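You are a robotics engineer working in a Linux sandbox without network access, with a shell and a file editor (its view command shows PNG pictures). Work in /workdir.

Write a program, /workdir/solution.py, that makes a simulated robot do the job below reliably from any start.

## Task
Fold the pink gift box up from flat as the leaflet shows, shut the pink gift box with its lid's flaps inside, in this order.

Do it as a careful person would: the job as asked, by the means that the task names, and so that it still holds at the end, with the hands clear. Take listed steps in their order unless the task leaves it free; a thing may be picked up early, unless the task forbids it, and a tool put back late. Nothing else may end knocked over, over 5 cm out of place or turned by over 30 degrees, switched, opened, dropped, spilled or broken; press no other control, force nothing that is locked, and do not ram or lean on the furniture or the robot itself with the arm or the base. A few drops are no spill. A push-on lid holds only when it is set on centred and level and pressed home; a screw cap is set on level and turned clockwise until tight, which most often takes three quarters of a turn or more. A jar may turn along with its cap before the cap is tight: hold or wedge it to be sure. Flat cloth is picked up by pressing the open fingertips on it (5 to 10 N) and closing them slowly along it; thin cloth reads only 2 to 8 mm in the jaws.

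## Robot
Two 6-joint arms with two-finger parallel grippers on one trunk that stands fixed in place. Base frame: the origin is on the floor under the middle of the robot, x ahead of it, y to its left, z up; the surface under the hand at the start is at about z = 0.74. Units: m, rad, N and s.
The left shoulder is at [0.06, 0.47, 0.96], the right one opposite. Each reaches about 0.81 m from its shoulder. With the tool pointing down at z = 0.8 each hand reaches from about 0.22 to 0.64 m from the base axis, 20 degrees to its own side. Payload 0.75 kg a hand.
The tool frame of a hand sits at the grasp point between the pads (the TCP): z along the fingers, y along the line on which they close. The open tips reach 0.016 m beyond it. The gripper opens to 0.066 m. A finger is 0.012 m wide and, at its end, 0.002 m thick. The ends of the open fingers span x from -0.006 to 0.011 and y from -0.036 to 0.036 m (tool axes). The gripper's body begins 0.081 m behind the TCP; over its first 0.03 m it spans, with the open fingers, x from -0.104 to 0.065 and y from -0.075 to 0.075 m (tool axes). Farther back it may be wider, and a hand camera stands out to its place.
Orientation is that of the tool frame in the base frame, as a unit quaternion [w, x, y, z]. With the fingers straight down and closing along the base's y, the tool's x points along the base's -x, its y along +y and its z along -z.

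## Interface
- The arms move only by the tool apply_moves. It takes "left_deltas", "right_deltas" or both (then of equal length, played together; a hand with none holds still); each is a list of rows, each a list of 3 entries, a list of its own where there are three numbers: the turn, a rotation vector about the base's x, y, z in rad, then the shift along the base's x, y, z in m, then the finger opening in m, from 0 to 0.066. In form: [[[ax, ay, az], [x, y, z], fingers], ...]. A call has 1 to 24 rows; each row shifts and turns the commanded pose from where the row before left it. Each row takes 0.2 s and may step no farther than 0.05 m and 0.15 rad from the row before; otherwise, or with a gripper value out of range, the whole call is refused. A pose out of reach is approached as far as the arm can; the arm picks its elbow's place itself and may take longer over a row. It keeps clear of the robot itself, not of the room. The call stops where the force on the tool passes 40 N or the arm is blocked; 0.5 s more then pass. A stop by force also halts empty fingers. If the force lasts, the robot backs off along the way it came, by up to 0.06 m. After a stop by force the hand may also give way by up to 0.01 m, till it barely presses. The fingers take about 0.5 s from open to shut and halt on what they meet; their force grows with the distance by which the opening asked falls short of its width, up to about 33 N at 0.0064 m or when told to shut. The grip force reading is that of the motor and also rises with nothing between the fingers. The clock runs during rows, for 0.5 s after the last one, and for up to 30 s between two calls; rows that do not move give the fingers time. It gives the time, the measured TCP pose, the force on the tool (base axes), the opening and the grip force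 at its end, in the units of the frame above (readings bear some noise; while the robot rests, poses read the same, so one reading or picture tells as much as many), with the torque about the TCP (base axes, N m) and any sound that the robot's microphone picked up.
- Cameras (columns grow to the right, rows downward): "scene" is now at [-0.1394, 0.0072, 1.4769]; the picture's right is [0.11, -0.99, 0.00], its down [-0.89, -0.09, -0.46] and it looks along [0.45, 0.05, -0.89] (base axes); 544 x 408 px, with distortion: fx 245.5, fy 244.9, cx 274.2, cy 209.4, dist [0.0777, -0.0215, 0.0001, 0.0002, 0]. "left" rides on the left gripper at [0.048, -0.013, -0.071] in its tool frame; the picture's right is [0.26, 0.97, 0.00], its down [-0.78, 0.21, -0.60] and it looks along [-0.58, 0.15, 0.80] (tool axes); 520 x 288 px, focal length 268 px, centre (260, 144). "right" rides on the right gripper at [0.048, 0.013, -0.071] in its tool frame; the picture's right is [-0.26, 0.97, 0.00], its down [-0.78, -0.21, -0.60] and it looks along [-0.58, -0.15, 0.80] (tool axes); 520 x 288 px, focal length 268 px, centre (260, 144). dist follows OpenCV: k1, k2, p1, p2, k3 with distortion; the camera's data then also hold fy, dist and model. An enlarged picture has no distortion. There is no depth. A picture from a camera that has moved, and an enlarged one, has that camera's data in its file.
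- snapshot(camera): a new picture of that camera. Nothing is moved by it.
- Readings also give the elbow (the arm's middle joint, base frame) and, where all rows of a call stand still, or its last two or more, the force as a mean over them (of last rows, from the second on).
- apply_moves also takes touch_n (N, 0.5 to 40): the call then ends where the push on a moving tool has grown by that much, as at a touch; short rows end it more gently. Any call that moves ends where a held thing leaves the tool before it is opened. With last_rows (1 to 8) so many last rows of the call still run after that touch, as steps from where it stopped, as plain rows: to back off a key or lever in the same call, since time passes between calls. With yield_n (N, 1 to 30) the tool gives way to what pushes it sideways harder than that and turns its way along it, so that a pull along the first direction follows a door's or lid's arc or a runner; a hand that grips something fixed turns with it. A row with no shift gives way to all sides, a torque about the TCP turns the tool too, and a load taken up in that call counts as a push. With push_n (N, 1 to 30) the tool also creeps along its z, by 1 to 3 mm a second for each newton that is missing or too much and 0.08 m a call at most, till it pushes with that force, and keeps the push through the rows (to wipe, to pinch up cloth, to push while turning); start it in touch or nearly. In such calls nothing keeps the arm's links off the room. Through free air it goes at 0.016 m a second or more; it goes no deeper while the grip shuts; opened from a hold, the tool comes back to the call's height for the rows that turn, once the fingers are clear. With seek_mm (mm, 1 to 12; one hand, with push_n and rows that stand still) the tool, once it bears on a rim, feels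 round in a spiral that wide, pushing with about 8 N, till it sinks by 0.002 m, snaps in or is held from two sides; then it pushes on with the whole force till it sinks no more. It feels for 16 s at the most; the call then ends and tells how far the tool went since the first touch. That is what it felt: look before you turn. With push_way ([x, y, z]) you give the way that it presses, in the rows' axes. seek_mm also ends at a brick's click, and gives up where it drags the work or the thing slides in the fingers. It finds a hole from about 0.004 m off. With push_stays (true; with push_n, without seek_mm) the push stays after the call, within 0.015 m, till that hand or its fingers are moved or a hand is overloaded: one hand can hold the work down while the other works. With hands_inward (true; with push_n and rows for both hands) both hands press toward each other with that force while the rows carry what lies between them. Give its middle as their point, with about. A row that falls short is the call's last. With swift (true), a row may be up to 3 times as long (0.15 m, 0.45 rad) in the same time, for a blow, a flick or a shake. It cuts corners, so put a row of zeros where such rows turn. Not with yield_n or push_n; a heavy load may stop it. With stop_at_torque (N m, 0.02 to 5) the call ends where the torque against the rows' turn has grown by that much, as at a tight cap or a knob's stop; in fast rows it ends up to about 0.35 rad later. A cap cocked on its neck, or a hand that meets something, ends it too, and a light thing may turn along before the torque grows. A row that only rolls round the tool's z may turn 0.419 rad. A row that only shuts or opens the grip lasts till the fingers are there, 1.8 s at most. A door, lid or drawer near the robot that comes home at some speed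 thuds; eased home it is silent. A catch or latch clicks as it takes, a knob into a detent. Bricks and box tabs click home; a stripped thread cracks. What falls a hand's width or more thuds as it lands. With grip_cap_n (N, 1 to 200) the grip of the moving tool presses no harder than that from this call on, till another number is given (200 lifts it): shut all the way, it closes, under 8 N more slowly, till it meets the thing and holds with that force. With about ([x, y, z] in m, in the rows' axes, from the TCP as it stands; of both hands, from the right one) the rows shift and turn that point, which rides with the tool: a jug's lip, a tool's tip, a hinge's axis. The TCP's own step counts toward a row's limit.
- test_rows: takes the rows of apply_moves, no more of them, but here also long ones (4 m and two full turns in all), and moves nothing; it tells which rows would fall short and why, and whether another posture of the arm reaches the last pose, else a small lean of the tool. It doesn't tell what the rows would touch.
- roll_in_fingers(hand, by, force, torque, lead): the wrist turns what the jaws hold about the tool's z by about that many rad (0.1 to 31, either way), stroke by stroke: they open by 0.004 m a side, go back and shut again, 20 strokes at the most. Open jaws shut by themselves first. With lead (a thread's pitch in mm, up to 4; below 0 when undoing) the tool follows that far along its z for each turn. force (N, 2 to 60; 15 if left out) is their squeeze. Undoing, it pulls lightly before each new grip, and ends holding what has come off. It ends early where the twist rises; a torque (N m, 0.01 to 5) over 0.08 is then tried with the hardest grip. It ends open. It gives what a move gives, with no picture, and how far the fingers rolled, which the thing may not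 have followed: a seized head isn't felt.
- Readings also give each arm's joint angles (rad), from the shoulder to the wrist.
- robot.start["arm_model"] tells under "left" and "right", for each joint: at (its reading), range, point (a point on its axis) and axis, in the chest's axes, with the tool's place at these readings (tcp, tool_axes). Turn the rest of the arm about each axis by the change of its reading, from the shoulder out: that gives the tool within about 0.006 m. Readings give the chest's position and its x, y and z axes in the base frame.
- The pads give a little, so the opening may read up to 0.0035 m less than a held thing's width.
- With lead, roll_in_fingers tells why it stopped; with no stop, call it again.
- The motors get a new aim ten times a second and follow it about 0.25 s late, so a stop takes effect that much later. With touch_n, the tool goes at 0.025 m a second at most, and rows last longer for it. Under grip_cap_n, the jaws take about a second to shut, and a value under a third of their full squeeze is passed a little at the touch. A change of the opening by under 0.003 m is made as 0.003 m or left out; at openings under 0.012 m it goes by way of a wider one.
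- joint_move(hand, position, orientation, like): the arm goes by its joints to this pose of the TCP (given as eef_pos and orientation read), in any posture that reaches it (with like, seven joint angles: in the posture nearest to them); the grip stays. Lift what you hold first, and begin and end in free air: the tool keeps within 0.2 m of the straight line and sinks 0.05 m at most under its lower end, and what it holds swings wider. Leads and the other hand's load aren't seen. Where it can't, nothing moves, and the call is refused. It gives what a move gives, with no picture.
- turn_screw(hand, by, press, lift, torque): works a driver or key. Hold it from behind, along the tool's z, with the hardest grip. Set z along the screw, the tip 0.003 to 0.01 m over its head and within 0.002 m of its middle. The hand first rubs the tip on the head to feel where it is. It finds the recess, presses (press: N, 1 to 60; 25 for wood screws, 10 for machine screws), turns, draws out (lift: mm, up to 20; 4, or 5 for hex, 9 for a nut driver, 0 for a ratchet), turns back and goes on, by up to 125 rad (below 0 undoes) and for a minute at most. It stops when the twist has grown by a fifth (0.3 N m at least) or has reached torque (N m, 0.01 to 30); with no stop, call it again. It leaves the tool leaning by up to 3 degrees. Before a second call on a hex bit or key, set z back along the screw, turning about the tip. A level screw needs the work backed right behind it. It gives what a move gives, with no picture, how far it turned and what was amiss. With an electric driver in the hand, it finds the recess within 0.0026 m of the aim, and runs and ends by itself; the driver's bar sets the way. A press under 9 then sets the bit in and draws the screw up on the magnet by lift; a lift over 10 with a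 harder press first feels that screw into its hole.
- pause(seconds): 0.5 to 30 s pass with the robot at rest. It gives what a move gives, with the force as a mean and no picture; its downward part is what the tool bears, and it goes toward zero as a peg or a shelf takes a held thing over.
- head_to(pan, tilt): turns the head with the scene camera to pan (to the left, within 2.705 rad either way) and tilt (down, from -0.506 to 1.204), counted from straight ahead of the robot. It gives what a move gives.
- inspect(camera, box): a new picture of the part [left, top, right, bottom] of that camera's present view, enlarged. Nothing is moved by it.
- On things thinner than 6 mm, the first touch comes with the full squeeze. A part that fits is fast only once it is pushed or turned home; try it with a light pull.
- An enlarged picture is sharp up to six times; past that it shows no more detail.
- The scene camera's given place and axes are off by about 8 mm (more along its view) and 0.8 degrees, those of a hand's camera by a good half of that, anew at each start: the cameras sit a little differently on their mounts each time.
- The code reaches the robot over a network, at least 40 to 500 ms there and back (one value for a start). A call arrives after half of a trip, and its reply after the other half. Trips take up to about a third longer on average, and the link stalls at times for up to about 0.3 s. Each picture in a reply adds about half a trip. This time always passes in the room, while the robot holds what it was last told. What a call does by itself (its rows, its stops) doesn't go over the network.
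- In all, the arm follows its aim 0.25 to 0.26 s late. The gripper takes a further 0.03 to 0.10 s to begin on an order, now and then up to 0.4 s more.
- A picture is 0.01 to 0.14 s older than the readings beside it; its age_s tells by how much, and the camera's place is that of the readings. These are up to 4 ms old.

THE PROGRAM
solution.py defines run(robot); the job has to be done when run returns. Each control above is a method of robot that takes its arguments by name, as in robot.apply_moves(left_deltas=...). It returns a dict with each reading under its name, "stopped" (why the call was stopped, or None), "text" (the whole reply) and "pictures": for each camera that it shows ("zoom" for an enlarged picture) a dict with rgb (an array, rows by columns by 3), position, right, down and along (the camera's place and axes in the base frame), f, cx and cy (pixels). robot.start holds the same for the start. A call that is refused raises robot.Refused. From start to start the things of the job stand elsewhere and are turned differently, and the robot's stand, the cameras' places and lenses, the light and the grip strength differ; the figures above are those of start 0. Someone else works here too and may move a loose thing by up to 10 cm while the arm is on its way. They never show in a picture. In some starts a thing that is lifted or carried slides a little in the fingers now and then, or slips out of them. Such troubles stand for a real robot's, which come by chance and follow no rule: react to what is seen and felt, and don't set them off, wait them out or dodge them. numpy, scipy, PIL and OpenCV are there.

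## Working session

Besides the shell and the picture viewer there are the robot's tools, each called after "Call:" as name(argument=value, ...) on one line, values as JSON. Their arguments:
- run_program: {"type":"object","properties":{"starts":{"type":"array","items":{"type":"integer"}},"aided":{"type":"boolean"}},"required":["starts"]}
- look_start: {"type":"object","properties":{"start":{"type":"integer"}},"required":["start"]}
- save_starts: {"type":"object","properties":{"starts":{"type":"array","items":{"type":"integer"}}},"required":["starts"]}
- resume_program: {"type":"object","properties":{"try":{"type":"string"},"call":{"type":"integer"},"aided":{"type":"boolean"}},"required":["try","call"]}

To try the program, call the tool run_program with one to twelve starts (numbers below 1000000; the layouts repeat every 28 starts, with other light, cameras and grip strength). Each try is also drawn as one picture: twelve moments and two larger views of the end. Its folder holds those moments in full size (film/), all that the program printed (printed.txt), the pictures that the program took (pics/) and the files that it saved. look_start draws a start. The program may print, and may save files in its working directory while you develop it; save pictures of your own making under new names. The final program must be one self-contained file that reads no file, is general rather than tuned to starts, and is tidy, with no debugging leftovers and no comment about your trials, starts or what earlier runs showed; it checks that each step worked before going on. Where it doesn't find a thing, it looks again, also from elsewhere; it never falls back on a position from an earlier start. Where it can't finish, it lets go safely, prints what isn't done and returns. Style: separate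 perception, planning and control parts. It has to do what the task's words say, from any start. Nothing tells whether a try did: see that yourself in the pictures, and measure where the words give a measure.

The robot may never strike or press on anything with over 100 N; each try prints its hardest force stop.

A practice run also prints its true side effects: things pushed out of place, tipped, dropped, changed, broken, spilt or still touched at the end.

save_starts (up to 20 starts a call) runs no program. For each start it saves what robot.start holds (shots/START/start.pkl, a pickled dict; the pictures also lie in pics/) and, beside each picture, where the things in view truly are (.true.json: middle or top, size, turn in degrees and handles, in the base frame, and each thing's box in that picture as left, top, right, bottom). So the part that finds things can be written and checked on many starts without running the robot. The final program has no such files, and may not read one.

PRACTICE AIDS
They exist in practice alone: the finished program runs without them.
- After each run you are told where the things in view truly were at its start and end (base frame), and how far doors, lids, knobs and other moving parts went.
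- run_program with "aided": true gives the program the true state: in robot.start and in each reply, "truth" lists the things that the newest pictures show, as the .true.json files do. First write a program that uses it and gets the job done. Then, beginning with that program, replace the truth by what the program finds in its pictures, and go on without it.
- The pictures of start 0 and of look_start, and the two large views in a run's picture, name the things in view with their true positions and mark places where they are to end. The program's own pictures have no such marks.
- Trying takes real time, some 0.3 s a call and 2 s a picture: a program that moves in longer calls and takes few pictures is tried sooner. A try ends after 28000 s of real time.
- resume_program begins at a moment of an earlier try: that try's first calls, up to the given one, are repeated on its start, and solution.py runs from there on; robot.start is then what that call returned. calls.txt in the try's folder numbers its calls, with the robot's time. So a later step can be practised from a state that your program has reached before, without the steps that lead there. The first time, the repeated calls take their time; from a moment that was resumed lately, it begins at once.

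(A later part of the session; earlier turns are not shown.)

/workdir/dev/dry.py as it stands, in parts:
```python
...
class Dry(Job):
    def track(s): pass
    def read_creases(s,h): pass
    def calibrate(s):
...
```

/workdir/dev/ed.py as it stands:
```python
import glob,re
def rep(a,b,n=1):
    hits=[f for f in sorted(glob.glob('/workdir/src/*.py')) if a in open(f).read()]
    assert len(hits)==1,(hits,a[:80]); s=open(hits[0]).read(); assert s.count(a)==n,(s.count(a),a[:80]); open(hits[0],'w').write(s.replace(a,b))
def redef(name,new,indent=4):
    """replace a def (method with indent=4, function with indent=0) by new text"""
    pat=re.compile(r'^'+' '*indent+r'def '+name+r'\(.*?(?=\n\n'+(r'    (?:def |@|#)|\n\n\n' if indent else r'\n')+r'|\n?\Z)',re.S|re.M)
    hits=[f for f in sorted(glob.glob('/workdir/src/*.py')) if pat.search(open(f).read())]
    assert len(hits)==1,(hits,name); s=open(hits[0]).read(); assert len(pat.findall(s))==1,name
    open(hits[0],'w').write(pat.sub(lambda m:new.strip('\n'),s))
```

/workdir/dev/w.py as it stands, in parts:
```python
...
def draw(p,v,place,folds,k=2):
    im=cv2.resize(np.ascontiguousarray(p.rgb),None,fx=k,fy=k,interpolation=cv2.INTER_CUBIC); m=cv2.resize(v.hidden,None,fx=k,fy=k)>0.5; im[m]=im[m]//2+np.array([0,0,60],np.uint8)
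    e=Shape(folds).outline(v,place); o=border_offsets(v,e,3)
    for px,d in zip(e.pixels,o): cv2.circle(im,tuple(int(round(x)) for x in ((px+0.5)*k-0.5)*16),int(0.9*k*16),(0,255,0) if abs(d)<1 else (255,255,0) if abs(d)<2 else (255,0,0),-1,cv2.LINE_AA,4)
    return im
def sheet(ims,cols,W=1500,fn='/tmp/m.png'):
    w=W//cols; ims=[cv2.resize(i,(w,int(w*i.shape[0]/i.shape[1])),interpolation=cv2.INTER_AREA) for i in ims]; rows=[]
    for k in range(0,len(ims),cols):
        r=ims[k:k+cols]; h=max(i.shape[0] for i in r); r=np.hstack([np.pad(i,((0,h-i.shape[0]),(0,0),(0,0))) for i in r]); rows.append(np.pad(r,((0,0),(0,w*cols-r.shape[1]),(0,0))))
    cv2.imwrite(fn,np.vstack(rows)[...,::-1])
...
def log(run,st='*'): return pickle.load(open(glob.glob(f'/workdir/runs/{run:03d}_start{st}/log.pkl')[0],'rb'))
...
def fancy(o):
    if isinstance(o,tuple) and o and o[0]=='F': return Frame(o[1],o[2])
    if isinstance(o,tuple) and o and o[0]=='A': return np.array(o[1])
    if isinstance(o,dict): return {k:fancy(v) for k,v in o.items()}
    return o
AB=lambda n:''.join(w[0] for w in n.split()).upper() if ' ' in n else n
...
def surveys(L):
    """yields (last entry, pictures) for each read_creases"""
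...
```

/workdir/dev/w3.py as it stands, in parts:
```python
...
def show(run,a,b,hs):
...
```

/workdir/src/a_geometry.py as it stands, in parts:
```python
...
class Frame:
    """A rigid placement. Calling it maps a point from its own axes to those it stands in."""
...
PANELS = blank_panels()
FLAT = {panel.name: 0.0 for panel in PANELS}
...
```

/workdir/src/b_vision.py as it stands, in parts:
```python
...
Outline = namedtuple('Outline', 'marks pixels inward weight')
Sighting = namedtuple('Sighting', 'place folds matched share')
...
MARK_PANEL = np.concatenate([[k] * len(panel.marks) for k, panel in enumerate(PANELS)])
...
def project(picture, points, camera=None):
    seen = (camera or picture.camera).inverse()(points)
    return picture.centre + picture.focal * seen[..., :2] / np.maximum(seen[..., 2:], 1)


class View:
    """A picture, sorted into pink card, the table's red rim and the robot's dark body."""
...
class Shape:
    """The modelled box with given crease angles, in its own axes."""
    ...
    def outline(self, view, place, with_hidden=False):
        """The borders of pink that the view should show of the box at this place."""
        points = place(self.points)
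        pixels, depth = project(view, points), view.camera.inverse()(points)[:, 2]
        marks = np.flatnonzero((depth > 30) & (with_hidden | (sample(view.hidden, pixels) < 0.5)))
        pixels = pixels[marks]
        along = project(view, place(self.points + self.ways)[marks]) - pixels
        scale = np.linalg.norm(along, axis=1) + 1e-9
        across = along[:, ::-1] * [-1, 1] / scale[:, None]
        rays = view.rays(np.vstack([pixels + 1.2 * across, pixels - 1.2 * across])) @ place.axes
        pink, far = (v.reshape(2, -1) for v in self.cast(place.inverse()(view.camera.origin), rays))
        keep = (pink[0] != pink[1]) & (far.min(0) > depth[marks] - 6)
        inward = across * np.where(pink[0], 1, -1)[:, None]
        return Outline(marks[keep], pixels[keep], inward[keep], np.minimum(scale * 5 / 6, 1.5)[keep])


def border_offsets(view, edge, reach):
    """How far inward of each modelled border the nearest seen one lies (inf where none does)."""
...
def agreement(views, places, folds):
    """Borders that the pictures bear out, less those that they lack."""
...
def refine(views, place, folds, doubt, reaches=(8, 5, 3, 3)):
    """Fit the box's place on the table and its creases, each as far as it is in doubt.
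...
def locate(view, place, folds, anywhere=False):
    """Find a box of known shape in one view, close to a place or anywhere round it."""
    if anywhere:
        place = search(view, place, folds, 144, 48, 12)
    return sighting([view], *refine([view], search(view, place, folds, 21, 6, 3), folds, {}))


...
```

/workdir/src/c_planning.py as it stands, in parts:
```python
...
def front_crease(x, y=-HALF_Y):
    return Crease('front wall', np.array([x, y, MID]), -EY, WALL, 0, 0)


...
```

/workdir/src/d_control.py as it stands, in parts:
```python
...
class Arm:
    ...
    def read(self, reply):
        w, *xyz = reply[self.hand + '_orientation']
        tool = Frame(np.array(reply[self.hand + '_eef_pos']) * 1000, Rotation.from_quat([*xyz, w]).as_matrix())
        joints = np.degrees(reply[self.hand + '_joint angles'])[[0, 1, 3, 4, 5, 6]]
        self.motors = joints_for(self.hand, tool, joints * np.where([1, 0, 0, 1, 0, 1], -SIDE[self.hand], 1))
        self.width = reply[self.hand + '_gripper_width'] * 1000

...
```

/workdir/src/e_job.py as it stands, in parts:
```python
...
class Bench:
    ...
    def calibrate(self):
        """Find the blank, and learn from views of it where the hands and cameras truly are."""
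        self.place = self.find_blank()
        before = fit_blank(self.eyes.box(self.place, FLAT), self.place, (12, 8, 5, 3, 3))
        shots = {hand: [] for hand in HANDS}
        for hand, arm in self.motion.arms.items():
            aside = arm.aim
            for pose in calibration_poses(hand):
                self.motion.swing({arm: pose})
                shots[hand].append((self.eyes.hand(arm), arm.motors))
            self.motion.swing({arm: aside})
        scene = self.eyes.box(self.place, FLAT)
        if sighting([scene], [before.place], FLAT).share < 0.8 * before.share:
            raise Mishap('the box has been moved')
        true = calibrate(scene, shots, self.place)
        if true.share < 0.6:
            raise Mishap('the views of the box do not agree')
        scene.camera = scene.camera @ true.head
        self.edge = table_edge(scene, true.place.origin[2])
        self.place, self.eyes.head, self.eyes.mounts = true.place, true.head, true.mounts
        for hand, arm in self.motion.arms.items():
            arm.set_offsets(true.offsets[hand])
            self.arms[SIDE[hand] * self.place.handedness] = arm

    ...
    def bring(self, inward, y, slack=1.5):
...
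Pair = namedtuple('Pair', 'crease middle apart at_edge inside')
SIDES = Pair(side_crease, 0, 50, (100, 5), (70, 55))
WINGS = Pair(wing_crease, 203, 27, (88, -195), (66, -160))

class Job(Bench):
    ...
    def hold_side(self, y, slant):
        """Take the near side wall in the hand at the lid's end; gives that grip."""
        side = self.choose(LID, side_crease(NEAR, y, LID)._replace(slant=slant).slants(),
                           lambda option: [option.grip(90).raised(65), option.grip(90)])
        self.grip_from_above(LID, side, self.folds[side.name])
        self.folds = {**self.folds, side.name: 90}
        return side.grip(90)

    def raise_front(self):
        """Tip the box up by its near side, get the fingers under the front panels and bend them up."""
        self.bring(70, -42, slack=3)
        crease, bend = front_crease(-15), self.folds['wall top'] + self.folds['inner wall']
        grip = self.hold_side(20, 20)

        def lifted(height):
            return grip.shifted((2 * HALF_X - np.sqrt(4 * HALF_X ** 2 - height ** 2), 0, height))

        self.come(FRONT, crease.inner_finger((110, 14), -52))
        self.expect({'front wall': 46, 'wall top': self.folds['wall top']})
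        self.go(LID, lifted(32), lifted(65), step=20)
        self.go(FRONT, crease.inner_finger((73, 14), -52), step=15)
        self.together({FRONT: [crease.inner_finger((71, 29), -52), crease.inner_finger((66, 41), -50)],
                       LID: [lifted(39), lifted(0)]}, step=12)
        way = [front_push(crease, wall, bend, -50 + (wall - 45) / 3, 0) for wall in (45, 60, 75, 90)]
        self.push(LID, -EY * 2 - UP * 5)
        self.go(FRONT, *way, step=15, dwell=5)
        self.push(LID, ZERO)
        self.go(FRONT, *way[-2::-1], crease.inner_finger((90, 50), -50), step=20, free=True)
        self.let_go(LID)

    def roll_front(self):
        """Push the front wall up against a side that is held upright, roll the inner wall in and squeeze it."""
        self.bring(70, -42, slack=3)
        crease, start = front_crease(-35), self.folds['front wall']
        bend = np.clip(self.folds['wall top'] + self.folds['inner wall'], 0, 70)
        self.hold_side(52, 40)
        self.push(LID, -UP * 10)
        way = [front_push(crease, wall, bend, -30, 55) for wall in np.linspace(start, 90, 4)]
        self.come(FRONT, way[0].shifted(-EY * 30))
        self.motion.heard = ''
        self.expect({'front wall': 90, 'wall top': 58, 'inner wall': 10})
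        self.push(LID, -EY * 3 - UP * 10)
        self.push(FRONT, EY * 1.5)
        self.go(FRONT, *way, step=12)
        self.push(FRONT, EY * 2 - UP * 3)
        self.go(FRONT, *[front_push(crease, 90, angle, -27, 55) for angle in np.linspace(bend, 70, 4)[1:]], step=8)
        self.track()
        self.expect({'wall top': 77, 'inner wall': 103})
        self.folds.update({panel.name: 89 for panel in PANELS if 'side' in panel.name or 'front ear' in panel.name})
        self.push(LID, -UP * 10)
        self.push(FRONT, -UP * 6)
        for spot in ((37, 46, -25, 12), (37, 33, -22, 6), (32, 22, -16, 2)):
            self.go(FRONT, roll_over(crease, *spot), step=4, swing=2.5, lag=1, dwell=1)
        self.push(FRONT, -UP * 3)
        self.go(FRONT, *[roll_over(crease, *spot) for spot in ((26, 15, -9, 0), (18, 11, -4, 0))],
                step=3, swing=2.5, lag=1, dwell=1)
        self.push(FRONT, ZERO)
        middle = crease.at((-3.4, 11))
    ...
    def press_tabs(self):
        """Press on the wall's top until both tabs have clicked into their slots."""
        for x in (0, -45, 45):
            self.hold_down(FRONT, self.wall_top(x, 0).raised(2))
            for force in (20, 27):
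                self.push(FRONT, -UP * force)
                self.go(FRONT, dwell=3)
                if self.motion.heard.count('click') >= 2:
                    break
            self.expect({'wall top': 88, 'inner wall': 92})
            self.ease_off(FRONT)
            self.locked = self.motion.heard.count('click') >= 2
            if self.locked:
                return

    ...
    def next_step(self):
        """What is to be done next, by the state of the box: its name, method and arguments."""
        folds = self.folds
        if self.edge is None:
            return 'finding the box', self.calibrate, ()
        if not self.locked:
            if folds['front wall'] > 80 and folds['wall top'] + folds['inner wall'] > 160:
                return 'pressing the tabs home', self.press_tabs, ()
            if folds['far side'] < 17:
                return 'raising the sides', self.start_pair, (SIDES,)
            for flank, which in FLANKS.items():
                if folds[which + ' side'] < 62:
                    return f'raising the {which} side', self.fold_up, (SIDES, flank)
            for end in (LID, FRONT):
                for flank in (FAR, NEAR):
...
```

Call:
resume_program(try="060_start3", call=258, aided=true)

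```text
start 3: the program ran to its end; ended at 691 s after 115 calls; force stops 0; side effects: none; picture: runs/061_start3/film.png
truly, at the start (base frame, m): pink gift box middle [0.467, -0.048, 0.741], turned 0.0 degrees; pink gift box left front ear middle [0.355, -0.149, 0.741], turned to -0.0 degrees (shut 90.0, open 0.0); pink gift box left lid wing middle [0.363, 0.145, 0.741], turned to 0.0 degrees (shut 90.0, open 0.0); pink gift box left back ear middle [0.354, 0.049, 0.741], turned to 0.0 degrees (shut 90.0, open 0.0); pink gift box inner wall middle [0.468, -0.196, 0.741], turned to 0.0 degrees (shut 90.0, open 0.0); pink gift box wall top middle [0.468, -0.171, 0.741], turned to -0.0 degrees (shut 90.0, open 0.0); pink gift box front wall middle [0.468, -0.146, 0.741], turned to -0.0 degrees (shut 90.0, open 0.0); pink gift box lid middle [0.466, 0.143, 0.741], turned to 0.0 degrees (shut 90.0, open 0.0); pink gift box left side middle [0.354, -0.049, 0.741], turned to 0.0 degrees (shut 90.0, open 0.0); pink gift box back wall middle [0.467, 0.05, 0.741], turned to -0.0 degrees (shut 90.0, open 0.0); pink gift box lid flap middle [0.466, 0.232, 0.741], turned to 0.0 degrees (shut 90.0, open 0.0); pink gift box right front ear middle [0.581, -0.148, 0.741], turned to -0.0 degrees (shut 90.0, open 0.0); pink gift box right lid wing middle [0.57, 0.147, 0.741], turned to 0.0 degrees (shut 90.0, open 0.0); pink gift box right side middle [0.581, -0.047, 0.741], turned to 0.0 degrees (shut 90.0, open 0.0); pink gift box right back ear middle [0.58, 0.05, 0.741], turned to 0.0 degrees (shut 90.0, open 0.0)
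truly, at the end (base frame, m): pink gift box middle [0.385, -0.054, 0.742], turned -1.0 degrees; pink gift box lid middle [0.389, 0.137, 0.742], turned to -0.0 degrees (shut 90.0, open 0.0); pink gift box lid flap middle [0.391, 0.225, 0.742], turned to 0.5 degrees (shut 90.0, open 0.0); pink gift box left lid wing middle [0.286, 0.142, 0.742], turned to 0.0 degrees (shut 90.0, open 0.0); pink gift box left back ear middle [0.31, 0.04, 0.762], turned to 35.5 degrees (shut 90.0, open 0.0); pink gift box back wall middle [0.387, 0.044, 0.742], turned to 0.0 degrees (shut 90.0, open 0.0); pink gift box right lid wing middle [0.493, 0.137, 0.742], turned to 1.1 degrees (shut 90.0, open 0.0); pink gift box right back ear middle [0.454, 0.021, 0.764], turned to 82.0 degrees (shut 90.0, open 0.0); pink gift box wall top middle [0.383, -0.128, 0.785], turned to 78.0 degrees (shut 90.0, open 0.0); pink gift box front wall middle [0.383, -0.131, 0.763], turned to 89.5 degrees (shut 90.0, open 0.0); pink gift box left side middle [0.294, -0.052, 0.763], turned to 91.6 degrees (shut 90.0, open 0.0); pink gift box inner wall middle [0.383, -0.124, 0.765], turned to 100.9 degrees (shut 90.0, open 0.0); pink gift box right side middle [0.477, -0.057, 0.763], turned to 88.5 degrees (shut 90.0, open 0.0); pink gift box right front ear middle [0.448, -0.129, 0.764], turned to 89.5 degrees (shut 90.0, open 0.0); leaflet middle [0.737, 0.015, 0.873], turned -88.0 degrees; blue vent cap middle [0.495, 0.51, 0.748], turned -90.0 degrees
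truly, parts that move: pink gift box left front ear turns from 90 (shut) to 0 (open) degrees: -0 at the start, -0 to 110.7 on the way, 89.6 at the end; pink gift box left lid wing turns from 90 (shut) to 0 (open) degrees: 0 at the start, 0 to 0 on the way, 0 at the end; pink gift box left back ear turns from 90 (shut) to 0 (open) degrees: 0 at the start, 0 to 83.7 on the way, 35.5 at the end; pink gift box inner wall turns from 90 (shut) to 0 (open) degrees: 0 at the start, 0 to 108.6 on the way, 100.9 at the end; pink gift box wall top turns from 90 (shut) to 0 (open) degrees: -0 at the start, -0 to 90.8 on the way, 78 at the end; pink gift box front wall turns from 90 (shut) to 0 (open) degrees: -0 at the start, -0 to 91.6 on the way, 89.5 at the end; pink gift box lid turns from 90 (shut) to 0 (open) degrees: 0 at the start, -0.2 to 0.6 on the way, -0 at the end; pink gift box left side turns from 90 (shut) to 0 (open) degrees: 0 at the start, 0 to 92.1 on the way, 91.6 at the end
Not done: rolling the front wall in, and all that comes after it.
```

```bash
cd /workdir; dev/o
```

```text
#### runs/061_start3
258 == rolling the front wall in t=0
264   . shut_o 394 -55 1 NBE=19 NS=89 NFE=85 FBE=82 FW=42 FS=72 FFE=83 L[-92 48 23]e[-0 -4 3]w2
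266  track 393 -56 0.0 tilt 5 ERR -4 -1 -0.2
270   . roll_f 392 -56 0 NBE=18 NS=89 NFE=90 FBE=82 FW=90 WT=4 IW=3 FS=72 FFE=90 L[-90 50 23]e[-1 -4 3]w2 F[-34 -99 66]e[1 1 0]w55
272   . roll_f 393 -55 1 NBE=20 NS=88 NFE=110 FBE=82 FW=92 WT=60 IW=13 FS=78 FFE=112 L[-90 51 23]e[-1 -4 3]w2 F[-33 -71 44]e[ 2 -2 -1]w55
275   . roll_f 393 -55 1 NBE=19 NS=89 NFE=111 FBE=82 FW=92 WT=81 IW=12 FS=89 FFE=117 L[-91 49 22]e[-1 -4 3]w2 F[-33 -68 34]e[ 2 -3 -2]w55
277   . roll_f 393 -54 1 NBE=16 NS=90 NFE=110 FBE=82 FW=92 WT=77 IW=24 FS=92 FFE=116 L[-90 50 23]e[-1 -3 3]w2 F[-30 -60 32]e[5 2 7]w48
280   . roll_f 393 -54 1 NBE=18 NS=90 NFE=89 FBE=82 FW=87 WT=82 IW=58 FS=88 FFE=89 L[-91 50 23]e[-1 -3 3]w2 F[-34 -61 14]e[ 1 1 -5]w36
282   . roll_f 395 -52 2 NBE=18 NS=90 NFE=90 FBE=82 FW=88 WT=91 IW=70 FS=89 FFE=90 L[-90 51 22]e[-0 -2 3]w2 F[-32 -66 12]e[ 3 3 -0]w21
284   . roll_f 395 -53 1 NBE=18 NS=90 NFE=90 FBE=82 FW=90 WT=70 IW=109 FS=88 FFE=90 L[-90 51 23]e[ 0 -2 3]w2 F[-32 -71 13]e[3 2 1]w10
286   . roll_f 395 -52 1 NBE=18 NS=90 NFE=90 FBE=82 FW=90 WT=75 IW=106 FS=88 FFE=90 L[-89 51 22]e[ 0 -2 3]w2 F[-31 -72 12]e[ 4 2 -0]w8
297  seen 395 -53 1.3   NBE=40(saw 84) NS=89 NFE=90 FBE=82 FW=90 WT=75(saw 53) IW=104 FS=88 FFE=90
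297 == rolling the front wall in t=541
303   . shut_o 398 -51 2 NBE=14 L[-92 53 20]e[-0 1 0]w2
305  track 396 -51 1.6 tilt 4 ERR -3 -1 -0.2
309   . roll_f 394 -53 1 NBE=13 L[-92 53 19]e[-3 2 -0]w2 F[-36 -63 46]e[-1 5 1]w55
311   . roll_f 391 -55 1 NBE=13 L[-94 51 20]e[-4 0 0]w2 F[-38 -65 44]e[-3 4 -2]w55
314   . roll_f 390 -55 0 NBE=13 L[-92 54 18]e[-6 1 -1]w2 F[-38 -68 31]e[-3 -3 -5]w55
316   . roll_f 390 -55 0 NBE=13 L[-92 54 18]e[-6 1 -1]w2 F[-38 -64 21]e[-3 -2 -5]w48
318   . roll_f 390 -55 0 NBE=13 L[-92 54 18]e[-6 1 -1]w2 F[-38 -65 14]e[-3 -3 -4]w37
320   . roll_f 390 -55 0 NBE=14 L[-92 54 18]e[-6 1 -1]w2 F[-36 -68 10]e[-1 -0 -2]w20
322   . roll_f 390 -55 0 NBE=14 L[-92 54 18]e[-6 1 -1]w2 F[-36 -73 10]e[-1 0 -3]w9
324   . roll_f 391 -54 0 NBE=15 L[-92 54 18]e[-6 1 -1]w2 F[-36 -73 12]e[-1 1 -1]w8
335  seen 391 -55 0.0   NBE=36(saw 84) WT=76(saw 53)
335 == rolling the front wall in t=615
341   . shut_o 392 -54 1 NBE=16 L[-92 51 21]e[-0 -1 2]w2
343  track 389 -54 -0.3 tilt 4 ERR -4 -1 -0.2
347   . roll_f 386 -55 -1 NBE=15 L[-92 51 21]e[-4 1 1]w2 F[-36 -64 45]e[-1 4 1]w55
349   . roll_f 386 -55 -1 NBE=15 L[-92 51 21]e[-4 0 1]w2 F[-37 -65 44]e[-2 4 -2]w55
352   . roll_f 385 -55 -1 NBE=16 L[-92 53 20]e[-5 1 0]w2 F[-39 -68 30]e[-4 -3 -6]w55
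354   . roll_f 385 -55 -1 NBE=17 L[-92 53 20]e[-5 1 0]w2 F[-39 -66 18]e[-4 -4 -7]w48
356   . roll_f 385 -54 -1 NBE=17 L[-92 53 20]e[-5 1 0]w2 F[-38 -66 12]e[-3 -4 -7]w37
358   . roll_f 385 -54 -1 NBE=17 L[-92 53 20]e[-5 1 0]w2 F[-37 -69  8]e[-2 -0 -4]w20
360   . roll_f 385 -55 -1 NBE=17 L[-93 53 19]e[-6 2 -0]w2 F[-38 -72  8]e[-3 1 -5]w9
362   . roll_f 385 -54 -1 NBE=19 L[-93 53 19]e[-6 2 -0]w2 F[-37 -72 10]e[-2 1 -3]w8
373  seen 385 -54 -1.6   NBE=36(saw 84) WT=78(saw 54)
373 == rolling the front wall in t=689
373 end t=689
```

```bash
cd /workdir; cat > dev/p2.py <<'EOF'
exec(open('/workdir/dev/w.py').read())
def shares(V,places,folds):
    shape=Shape(folds); m=np.zeros(len(PANELS)); x=m.copy()
    for v,p in zip(V,places):
        e=shape.outline(v,p); ok=np.isfinite(border_offsets(v,e,2)); x+=np.bincount(MARK_PANEL[e.marks],e.weight,len(PANELS)); m+=np.bincount(MARK_PANEL[e.marks],e.weight*ok,len(PANELS))
    return m,x
for run,st in ((61,3),(59,1)):
  for e,P in surveys(log(run,st)):
    if 'press' in e['task'] or (run==59 and 'roll' in e['task']): continue
    V=[View(p) for p in P]; ck=fancy(e['check'])['job']; f=ck['folds']; pl=ck['place']
    places,_=refine(V,pl,f,{}); m,x=shares(V,places,f); base=agreement(V,places,f)
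    out=[]
    for k,p in enumerate(PANELS):
        if p.name=='base' or 'tab' in p.name: continue
        if m[k]<0.6*x[k] or (run==61 and p.name in('wall top','inner wall')):
            A=np.arange(-4.,125,4); g=[agreement(V,places,{**f,p.name:a})-base for a in A]; t=e['true'][1].get(p.name,-99)
            out.append('%s %.0f/%.0f at %.0f true %.0f(%+.0f) best %.0f(%+.0f)'%(AB(p.name),m[k],x[k],f[p.name],t,np.interp(t,A,g),A[np.argmax(g)],max(g)))
    print(run,e['n'],'%.0f'%base,'; '.join(out))
EOF
python3 dev/p2.py
```

```text
61 297 337 WT 50/53 at 53 true 75(-23) best 52(+0); IW 45/47 at 100 true 104(-6) best 96(+0); NBE 1/30 at 84 true 40(+18) best 40(+19)
61 335 313 WT 50/52 at 53 true 76(-23) best 52(-0); IW 43/44 at 100 true 102(-4) best 96(+0); NBE 1/30 at 84 true 36(+19) best 36(+20)
61 373 312 WT 50/52 at 54 true 78(-22) best 56(-0); IW 41/42 at 99 true 101(-2) best 100(-0); NBE 0/30 at 84 true 36(+19) best 36(+21)
59 50 316 FW 3/22 at -0 true -0(-1) best 0(-1); BW 19/41 at -1 true -0(-6) best 0(-6)
59 112 355 FW 2/7 at -1 true 0(-4) best 0(+1); BW 4/14 at 1 true -0(-5) best 0(-5)
59 150 310 BW 2/6 at 0 true 0(-5) best 0(-5)
59 171 314 FW 1/1 at -1 true 0(-2) best 0(-2); FBE 19/34 at 82 true 82(-1) best 84(-0)
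59 194 339 
59 231 306 FBE 21/42 at 81 true 82(-3) best 80(-1)
59 255 324 lid 7/11 at 1 true 1(-22) best 0(-12); FBE 21/42 at 81 true 82(-2) best 80(-0)
```

```bash
cd /workdir; cat > dev/p3.py <<'EOF'
exec(open('/workdir/dev/w.py').read())
e,P=next(surveys(log(61,3))); V=[View(p) for p in P]; ck=fancy(e['check'])['job']; f=ck['folds']; pl=ck['place']; ims=[]
for g in (f,{**f,'wall top':75,'inner wall':104}):
    places,_=refine(V,pl,f,{})
    for p,v,q in zip(P,V,places):
        im=draw(p,v,q,g,3); c=project(p,q(np.array([0,-60,25])))*3; ims.append(cv2.getRectSubPix(im,(700,700),tuple(map(float,c))))
sheet(ims,3,1500)
EOF
python3 dev/p3.py
```

```text
(no output)
```

View /tmp/m.png

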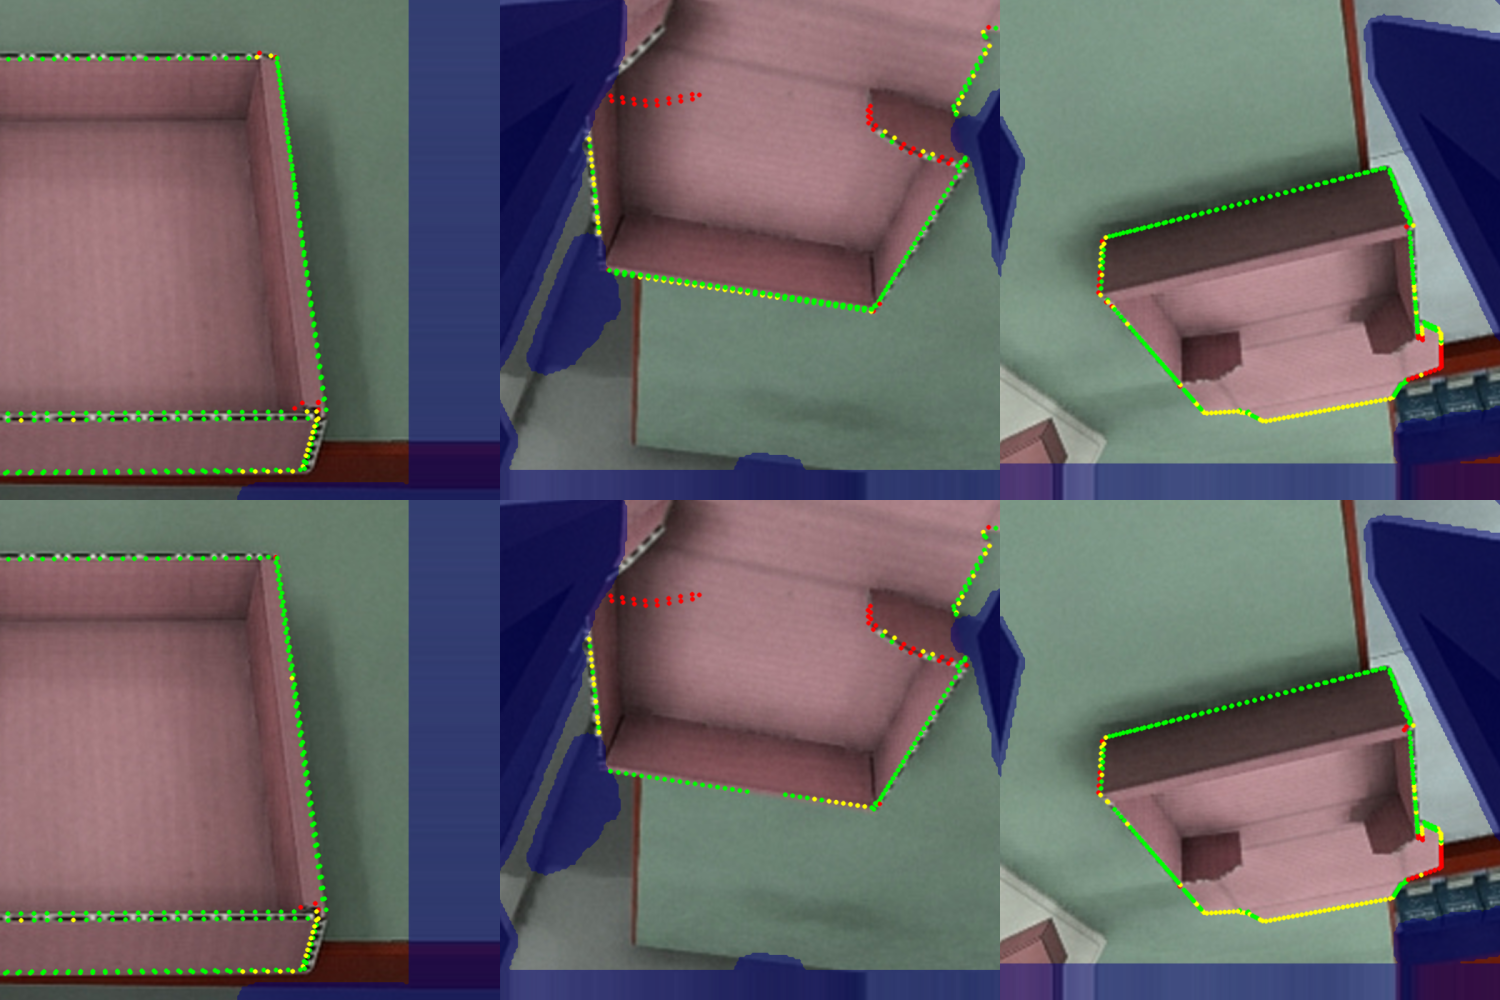

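```bash
cd /workdir; cat > /tmp/e.py <<'EOF'
exec(open('/workdir/dev/ed.py').read())
rep('''        return Outline(marks[keep], pixels[keep], inward[keep], np.minimum(scale * 5 / 6, 1.5)[keep])
''','''        marks, pixels, inward, spacing = marks[keep], pixels[keep], inward[keep], 5 * scale[keep]
        off, beside = (np.abs(pixels @ way.T - (pixels * way).sum(1)) for way in (inward, inward[:, ::-1] * [-1, 1]))
        twins = ((off < 2) & (beside < spacing / 2) & (inward @ inward.T > 0.9)).sum(1)
        return Outline(marks, pixels, inward, np.minimum(spacing / 6, 1.5) / np.maximum(twins, 1))
''')
EOF
python3 /tmp/e.py; python3 dev/p2.py
```

```text
61 297 230 WT 22/24 at 53 true 75(+1) best 92(+2); IW 16/17 at 100 true 104(-0) best 100(+0); NBE 1/29 at 84 true 40(+18) best 40(+19)
61 335 219 WT 22/24 at 53 true 76(+0) best 92(+1); IW 17/17 at 100 true 102(-0) best 88(+0); NBE 1/29 at 84 true 36(+18) best 36(+19); FBE 23/41 at 82 true 82(-2) best 80(-1)
61 373 218 WT 23/24 at 54 true 78(-0) best 88(+1); IW 16/17 at 99 true 101(-0) best 100(-0); NBE 0/29 at 84 true 36(+19) best 36(+20); FFE 0/1 at 89 true 90(-0) best 88(-0); FBE 24/41 at 82 true 82(-3) best 80(-2)
59 50 244 FW 3/18 at -0 true -0(-0) best 0(-0); BW 16/27 at -1 true -0(-6) best 0(-6)
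59 112 278 FW 2/7 at -1 true 0(-3) best 0(+1); BW 4/14 at 1 true -0(-5) best 0(-5)
59 150 261 BW 2/6 at 0 true 0(-4) best 0(-4)
59 171 253 FW 1/1 at -1 true 0(-1) best 0(-1); FBE 16/30 at 82 true 82(-1) best 84(-1)
59 194 276 FBE 18/30 at 81 true 82(-1) best 84(-1)
59 231 235 FBE 16/37 at 81 true 82(-2) best 80(-1)
59 255 254 FBE 17/37 at 81 true 82(-2) best 80(-1)
```

```bash
cd /workdir; cat > /tmp/e.py <<'EOF'
exec(open('/workdir/dev/ed.py').read())
redef('sighting','''
def borne_out(views, places, folds):
    """For each panel: how much of its outline the views bear out, and how much of it they should show."""
    shape, matched, expected = Shape(folds), 0, 0
    for view, place in zip(views, places):
        edge = shape.outline(view, place)
        found = np.isfinite(border_offsets(view, edge, 2))
        matched += np.bincount(MARK_PANEL[edge.marks], edge.weight * found, len(PANELS))
        expected += np.bincount(MARK_PANEL[edge.marks], edge.weight, len(PANELS))
    return matched, expected


def sighting(views, places, folds):
    matched, expected = (part.sum() for part in borne_out(views, places, folds))
    return Sighting(places[0], folds, matched, (matched + 0.1) / (expected + 1))
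''',0)
redef('read_creases','''
def seek(views, places, folds, names, margin):
    """Try these creases over their whole range; they change only where that fits better by the margin."""
    angles = np.arange(-4.0, 125, 4) if len(names) == 1 else np.arange(0.0, 110, 9)
    options = [{**folds, **dict(zip(names, option))} for option in product(angles, repeat=len(names))]
    scores = [agreement(views, places, option) for option in options]
    return options[np.argmax(scores)] if max(scores) > agreement(views, places, folds) + margin else folds


def read_creases(views, place, folds, doubtful):
    """Fit place and creases to several views, seeking the doubtful creases and any that are not where they were."""
    doubt = {name: 5 if name in doubtful else 2.5 for name in folds if name != 'base' and 'tab' not in name}
    places, _ = refine(views, place, folds, {})
    chained = [(panel.parent, panel.name) for panel in PANELS if {panel.parent, panel.name} <= set(doubtful)]
    for names in chained + 2 * [(name,) for name in doubtful]:
        folds = seek(views, places, folds, names, 3)
    for panel, matched, expected in zip(PANELS, *borne_out(views, places, folds)):
        if panel.name in doubt and matched < 0.4 * expected - 2:
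            folds = seek(views, places, folds, [panel.name], 0.4 * expected + 2)
    return sighting(views, *refine(views, places[0], folds, doubt))
''',0)
rep("self.hold_side(52, 40)","self.hold_side(35, 30)")
rep("self.bring(70, -42, slack=3)","self.bring(*FRONT_STATION, slack=3)",2)
rep("WINGS = Pair(","FRONT_STATION = 98, -42\nWINGS = Pair(")
rep("crease, start = front_crease(-35), self","crease, start = front_crease(-25), self")
rep("if folds['front wall'] > 80 and folds['wall top'] + folds['inner wall'] > 160:","if folds['front wall'] > 80 and folds['wall top'] + folds['inner wall'] > 140:")
EOF
python3 /tmp/e.py; cat > dev/p1.py <<'EOF'
"""p1 RUN:START,... : re-read all surveys"""
exec(open('/workdir/dev/w.py').read())
for spec in sys.argv[1].split(','):
    run,st,*ns=map(int,spec.split(':')); known=FLAT
    for e,P in surveys(log(run,st)):
        o,ax,f,d=e['belief']; pl=Frame(o,ax)
        if not ns or e['n'] in ns:
            V=[View(p) for p in P]; t=time.time(); R=[read_creases(V,locate(V[0],pl,g).place,g,d) for g in (f,known)]; s=max(R,key=lambda s:s.matched*(1-0.4/s.share)); T=e['true'][1]
            print(run,st,e['n'],'%.0fs'%(time.time()-t),['%.0f/%.2f'%(r.matched,r.share) for r in R],*['%s=%.0f(saw %.0f)'%(AB(n),T[n],s.folds[n]) for n in T if n in s.folds and abs(T[n]-s.folds[n])>4])
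            if ns: sheet([draw(p,v,s.place,s.folds,2) for p,v in zip(P,V)],2)
        if 'check' in e: known=fancy(e['check'])['job']['folds']
EOF
python3 dev/p1.py 61:3:297,59:1:50:112:150:171:194:231:255:293; python3 dev/dry.py
```

```text
61 3 297 30s ['455/0.91', '420/0.89']
59 1 50 3s ['468/0.87', '468/0.87']
59 1 112 8s ['513/0.91', '513/0.91'] FW=11(saw 3)
59 1 150 4s ['463/0.97', '463/0.97'] FW=11(saw 5)
59 1 171 4s ['448/0.94', '448/0.94'] FW=11(saw 7)
59 1 194 4s ['491/0.94', '491/0.94']
59 1 231 5s ['437/0.90', '437/0.90']
59 1 255 6s ['469/0.90', '469/0.90']
59 1 293 30s ['376/0.77', '472/0.88'] IW=1(saw 52) WT=50(saw -1)
rolling the front wall in | box=2@travel:142/come:146/roll_front:404[lfinger]
raising the far wing | hands=18@shut_on_card:174/take:297/fold_up:342[d405,cam,1/9]
raising the back wall | hands=19@travel:142/come:146/gfa:189[d405,d405,11/14]
Done: the box is folded up and its lid is shut.
calls 375 t 787
```

```bash
cd /workdir; cat > /tmp/e.py <<'EOF'
exec(open('/workdir/dev/ed.py').read())
redef('expect','''
    def assume(self, changes):
        self.folds = {**self.folds, **changes}

    def expect(self, changes):
        """Note what these creases should now be at, and that they have to be read again."""
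        self.assume(changes)
        self.doubtful = [name for name in self.folds if name in changes or name in self.doubtful]
''')
rep("self.folds = {**self.folds, side.name: 90}","self.assume({side.name: 90})")
rep("self.expect({'front wall': 90, 'wall top': 58, 'inner wall': 10})","self.expect({'front wall': 90, 'wall top': 70 - self.folds['inner wall']})")
rep("""        self.expect({'wall top': 77, 'inner wall': 103})
        self.folds.update({panel.name: 89 for panel in PANELS if 'side' in panel.name or 'front ear' in panel.name})
""","""        self.assume({'wall top': 77, 'inner wall': 103, 'far side': 89, 'near front ear': 90, 'far front ear': 90})
""")
rep("self.expect({'wall top': 88, 'inner wall': 92})","self.assume({'wall top': 88, 'inner wall': 92})")
EOF
python3 /tmp/e.py; dev/mk from=59:1:255 watch=rolling,tabs,setting,back\ wall,shutting
```

```text
(no output)
```

Call:
resume_program(try="059_start1", call=255, aided=true)

```text
start 1: the program ran to its end; ended at 620 s after 150 calls; force stops 3, the hardest at 40 N; side effects: none; picture: runs/062_start1/film.png
truly, at the start (base frame, m): pink gift box middle [0.488, -0.023, 0.741], turned 11.0 degrees; pink gift box left front ear middle [0.396, -0.143, 0.741], turned to -0.0 degrees (shut 90.0, open 0.0); pink gift box inner wall middle [0.516, -0.167, 0.741], turned to 0.0 degrees (shut 90.0, open 0.0); pink gift box wall top middle [0.512, -0.143, 0.741], turned to -0.0 degrees (shut 90.0, open 0.0); pink gift box left side middle [0.377, -0.044, 0.741], turned to 0.0 degrees (shut 90.0, open 0.0); pink gift box front wall middle [0.507, -0.119, 0.741], turned to -0.0 degrees (shut 90.0, open 0.0); pink gift box left lid wing middle [0.35, 0.148, 0.741], turned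 to 0.0 degrees (shut 90.0, open 0.0); pink gift box left back ear middle [0.359, 0.052, 0.741], turned to 0.0 degrees (shut 90.0, open 0.0); pink gift box lid middle [0.452, 0.165, 0.741], turned to 0.0 degrees (shut 90.0, open 0.0); pink gift box back wall middle [0.47, 0.074, 0.741], turned to -0.0 degrees (shut 90.0, open 0.0); pink gift box lid flap middle [0.435, 0.252, 0.741], turned to 0.0 degrees (shut 90.0, open 0.0); pink gift box right front ear middle [0.618, -0.099, 0.741], turned to -0.0 degrees (shut 90.0, open 0.0); pink gift box right lid wing middle [0.553, 0.188, 0.741], turned to 0.0 degrees (shut 90.0, open 0.0); pink gift box right back ear middle [0.58, 0.095, 0.741], turned to 0.0 degrees (shut 90.0, open 0.0); pink gift box right side middle [0.599, -0.001, 0.741], turned to 0.0 degrees (shut 90.0, open 0.0)
truly, at the end (base frame, m): pink gift box middle [0.414, 0.026, 0.742], turned 1.0 degrees; pink gift box left back ear middle [0.338, 0.102, 0.769], turned to 82.1 degrees (shut 90.0, open 0.0); pink gift box back wall middle [0.413, 0.125, 0.742], turned to -0.0 degrees (shut 90.0, open 0.0); pink gift box right back ear middle [0.488, 0.104, 0.769], turned to 81.2 degrees (shut 90.0, open 0.0); pink gift box lid middle [0.411, 0.218, 0.742], turned to 0.0 degrees (shut 90.0, open 0.0); pink gift box left side middle [0.317, 0.025, 0.762], turned to 72.7 degrees (shut 90.0, open 0.0); pink gift box left lid wing middle [0.308, 0.219, 0.742], turned to 0.0 degrees (shut 90.0, open 0.0); pink gift box right side middle [0.512, 0.028, 0.762], turned to 72.4 degrees (shut 90.0, open 0.0); pink gift box right lid wing middle [0.514, 0.222, 0.744], turned to 10.5 degrees (shut 90.0, open 0.0); pink gift box inner wall middle [0.416, -0.068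, 0.802], turned to 6.6 degrees (shut 90.0, open 0.0); pink gift box lid flap middle [0.41, 0.306, 0.742], turned to 0.5 degrees (shut 90.0, open 0.0); pink gift box left front ear middle [0.344, -0.051, 0.77], turned to 84.0 degrees (shut 90.0, open 0.0); pink gift box wall top middle [0.416, -0.076, 0.779], turned to 50.2 degrees (shut 90.0, open 0.0); pink gift box front wall middle [0.416, -0.064, 0.759], turned to 52.2 degrees (shut 90.0, open 0.0); pink gift box right front ear middle [0.488, -0.049, 0.77], turned to 82.3 degrees (shut 90.0, open 0.0); leaflet middle [0.741, 0.013, 0.873], turned -90.0 degrees
truly, parts that move: pink gift box left front ear turns from 90 (shut) to 0 (open) degrees: -0 at the start, -0.4 to 153.5 on the way, 84 at the end; pink gift box inner wall turns from 90 (shut) to 0 (open) degrees: 0 at the start, 0 to 17.9 on the way, 6.6 at the end; pink gift box wall top turns from 90 (shut) to 0 (open) degrees: -0 at the start, -0.2 to 86.9 on the way, 50.2 at the end; pink gift box left side turns from 90 (shut) to 0 (open) degrees: 0 at the start, 0 to 134.2 on the way, 72.7 at the end; pink gift box front wall turns from 90 (shut) to 0 (open) degrees: -0 at the start, -2 to 91.7 on the way, 52.2 at the end; pink gift box left lid wing turns from 90 (shut) to 0 (open) degrees: 0 at the start, -1.5 to 0.2 on the way, 0 at the end; pink gift box left back ear turns from 90 (shut) to 0 (open) degrees: 0 at the start, -0.1 to 151.1 on the way, 82.1 at the end; pink gift box lid turns from 90 (shut) to 0 (open) degrees: 0 at the start, -0.2 to 11 on the way, 0 at the end
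While rolling the front wall in: a move was stopped in row 4 (right hand): the force on the tool passed its limit at 40 N.
While rolling the front wall in: a move was stopped in row 5 (right hand): the force on the tool passed its limit at 40 N.
While rolling the front wall in: a move was stopped in row 7 (right hand): the force on the tool passed its limit at 40 N.
Not done: rolling the front wall in, and all that comes after it.
```

```bash
cd /workdir; dev/o
```

```text
#### runs/062_start1
255 == raising the front wall t=0
289  seen 422 -46 1.3   NS=73 NBE=83 NFE=84 FW=40 WT=1(saw 7) FW=11 FBE=82 FFE=82 FS=71
289 == rolling the front wall in t=436
295   . shut_o 423 -45 2 NS=90 L[-93 34 20]e[-1 -1 1]w2
301   . roll_f 420 -45 3 NS=90 NFE=90 FW=91 WT=7 FFE=92 IW=5 L[-95 34 20]e[-4 -1 0]w2 F[-24 -97 65]e[ 1 0 -1]w55
303   . roll_f 421 -44 3 NS=90 NFE=112 FW=92 WT=61 FFE=115 IW=12 FS=77 L[-95 34 20]e[-4 -1 0]w2 F[-22 -73 43]e[ 3 -4 -2]w55
306   . roll_f 421 -44 3 NS=90 NFE=112 FW=92 WT=83 FFE=121 IW=11 FS=90 L[-92 34 19]e[-4 -0 -0]w2 F[-20 -72 33]e[ 5 -7 -2]w55
308   . roll_f 421 -44 3 NS=90 NFE=112 FW=92 WT=83 FFE=121 IW=14 FS=92 L[-92 34 19]e[-3 -0 -0]w2 F[-17 -64 34]e[ 8 -2 8]w48
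310   . roll_f 421 -43 3 NS=91 NFE=111 FW=92 WT=83 FFE=120 IW=15 FS=92 L[-92 34 19]e[-3 0 -0]w2 F[-16 -59 37]e[ 9 4 19]w38
311 !! stopped in row 4 (right hand): the force on the tool passed its limit at 40 N 
311 MISHAP a move was stopped in row 4 (right hand): the force on the tool passed its limit at 40 N
312   . 422 -41 3 NS=90 NFE=93 FW=90 WT=86 FFE=117 IW=13 FS=92 L[-91 35 20]e[-2 1 0]w2 F[-13 -57 39]e[0 0 0]w39
324  seen 424 3 3.8   FW=52 WT=49
324 == rolling the front wall in t=496
330   . shut_o 423 4 4 NS=89 F[-93 21 20]e[-2 1 1]w2
343   . shut_o 412 -43 1 NS=90 NFE=87 L[-96 34 22]e[-4 -1 3]w2
349   . roll_f 410 -43 0 NS=90 NFE=90 FW=88 WT=56 FFE=104 L[-94 34 23]e[-7 0 3]w2 F[-25 -73 53]e[ 0 1 -1]w55
351   . roll_f 410 -43 0 NS=90 NFE=90 FW=91 WT=68 FFE=115 IW=7 FS=79 L[-94 34 22]e[-7 0 3]w2 F[-25 -66 44]e[-0 2 -1]w55
354   . roll_f 410 -42 0 NS=90 NFE=90 FW=90 WT=83 FFE=120 IW=9 FS=89 L[-92 34 22]e[-7 1 2]w2 F[-23 -66 34]e[ 2 -1 -2]w55
356   . roll_f 410 -42 0 NS=90 NFE=90 FW=90 WT=86 FFE=120 IW=12 FS=92 L[-92 34 22]e[-7 1 2]w2 F[-21 -61 33]e[4 1 8]w48
357 !! stopped in row 5 (right hand): the force on the tool passed its limit at 40 N 
357 MISHAP a move was stopped in row 5 (right hand): the force on the tool passed its limit at 40 N
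358   . 410 -41 1 NS=90 NFE=90 FW=88 WT=87 FFE=116 IW=13 FS=92 L[-92 34 22]e[-6 1 2]w2 F[-19 -57 36]e[0 0 0]w43
370  seen 414 -12 0.0  
370 == rolling the front wall in t=564
376   . shut_o 411 -12 1 NS=90 NFE=87 L[-96 33 21]e[-5 -2 2]w2
382   . roll_f 408 -12 0 NS=90 NFE=90 FW=89 WT=56 FFE=106 L[-94 32 23]e[-8 -1 3]w2 F[-26 -75 52]e[-1 -1 -2]w55
384   . roll_f 408 -11 0 NS=90 NFE=90 FW=91 WT=70 FFE=116 IW=7 FS=80 L[-94 32 22]e[-8 -1 3]w2 F[-26 -70 43]e[-1 -1 -2]w55
387   . roll_f 408 -11 0 NS=90 NFE=90 FW=91 WT=86 FFE=120 IW=9 FS=92 L[-93 34 21]e[-7 -0 2]w2 F[-25 -67 32]e[-0 -2 -3]w55
389   . roll_f 408 -10 0 NS=90 NFE=90 FW=91 WT=86 FFE=120 IW=11 FS=92 L[-93 35 21]e[-7 1 2]w2 F[-23 -60 34]e[2 2 8]w49
391   . roll_f 409 -10 0 NS=90 NFE=94 FW=91 WT=83 FFE=119 IW=16 FS=92 L[-93 36 21]e[-7 1 2]w2 F[-22 -56 36]e[ 3 6 18]w40
392 !! stopped in row 7 (right hand): the force on the tool passed its limit at 40 N 
392 MISHAP a move was stopped in row 7 (right hand): the force on the tool passed its limit at 40 N
393   . 410 -7 1 NS=90 NFE=90 FW=89 WT=84 FFE=115 IW=17 FS=92 L[-91 37 22]e[-6 2 2]w2 F[-20 -55 40]e[0 0 0]w40
405  seen 414 26 0.9   IW=7
405 == rolling the front wall in t=617
405 end t=617
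```

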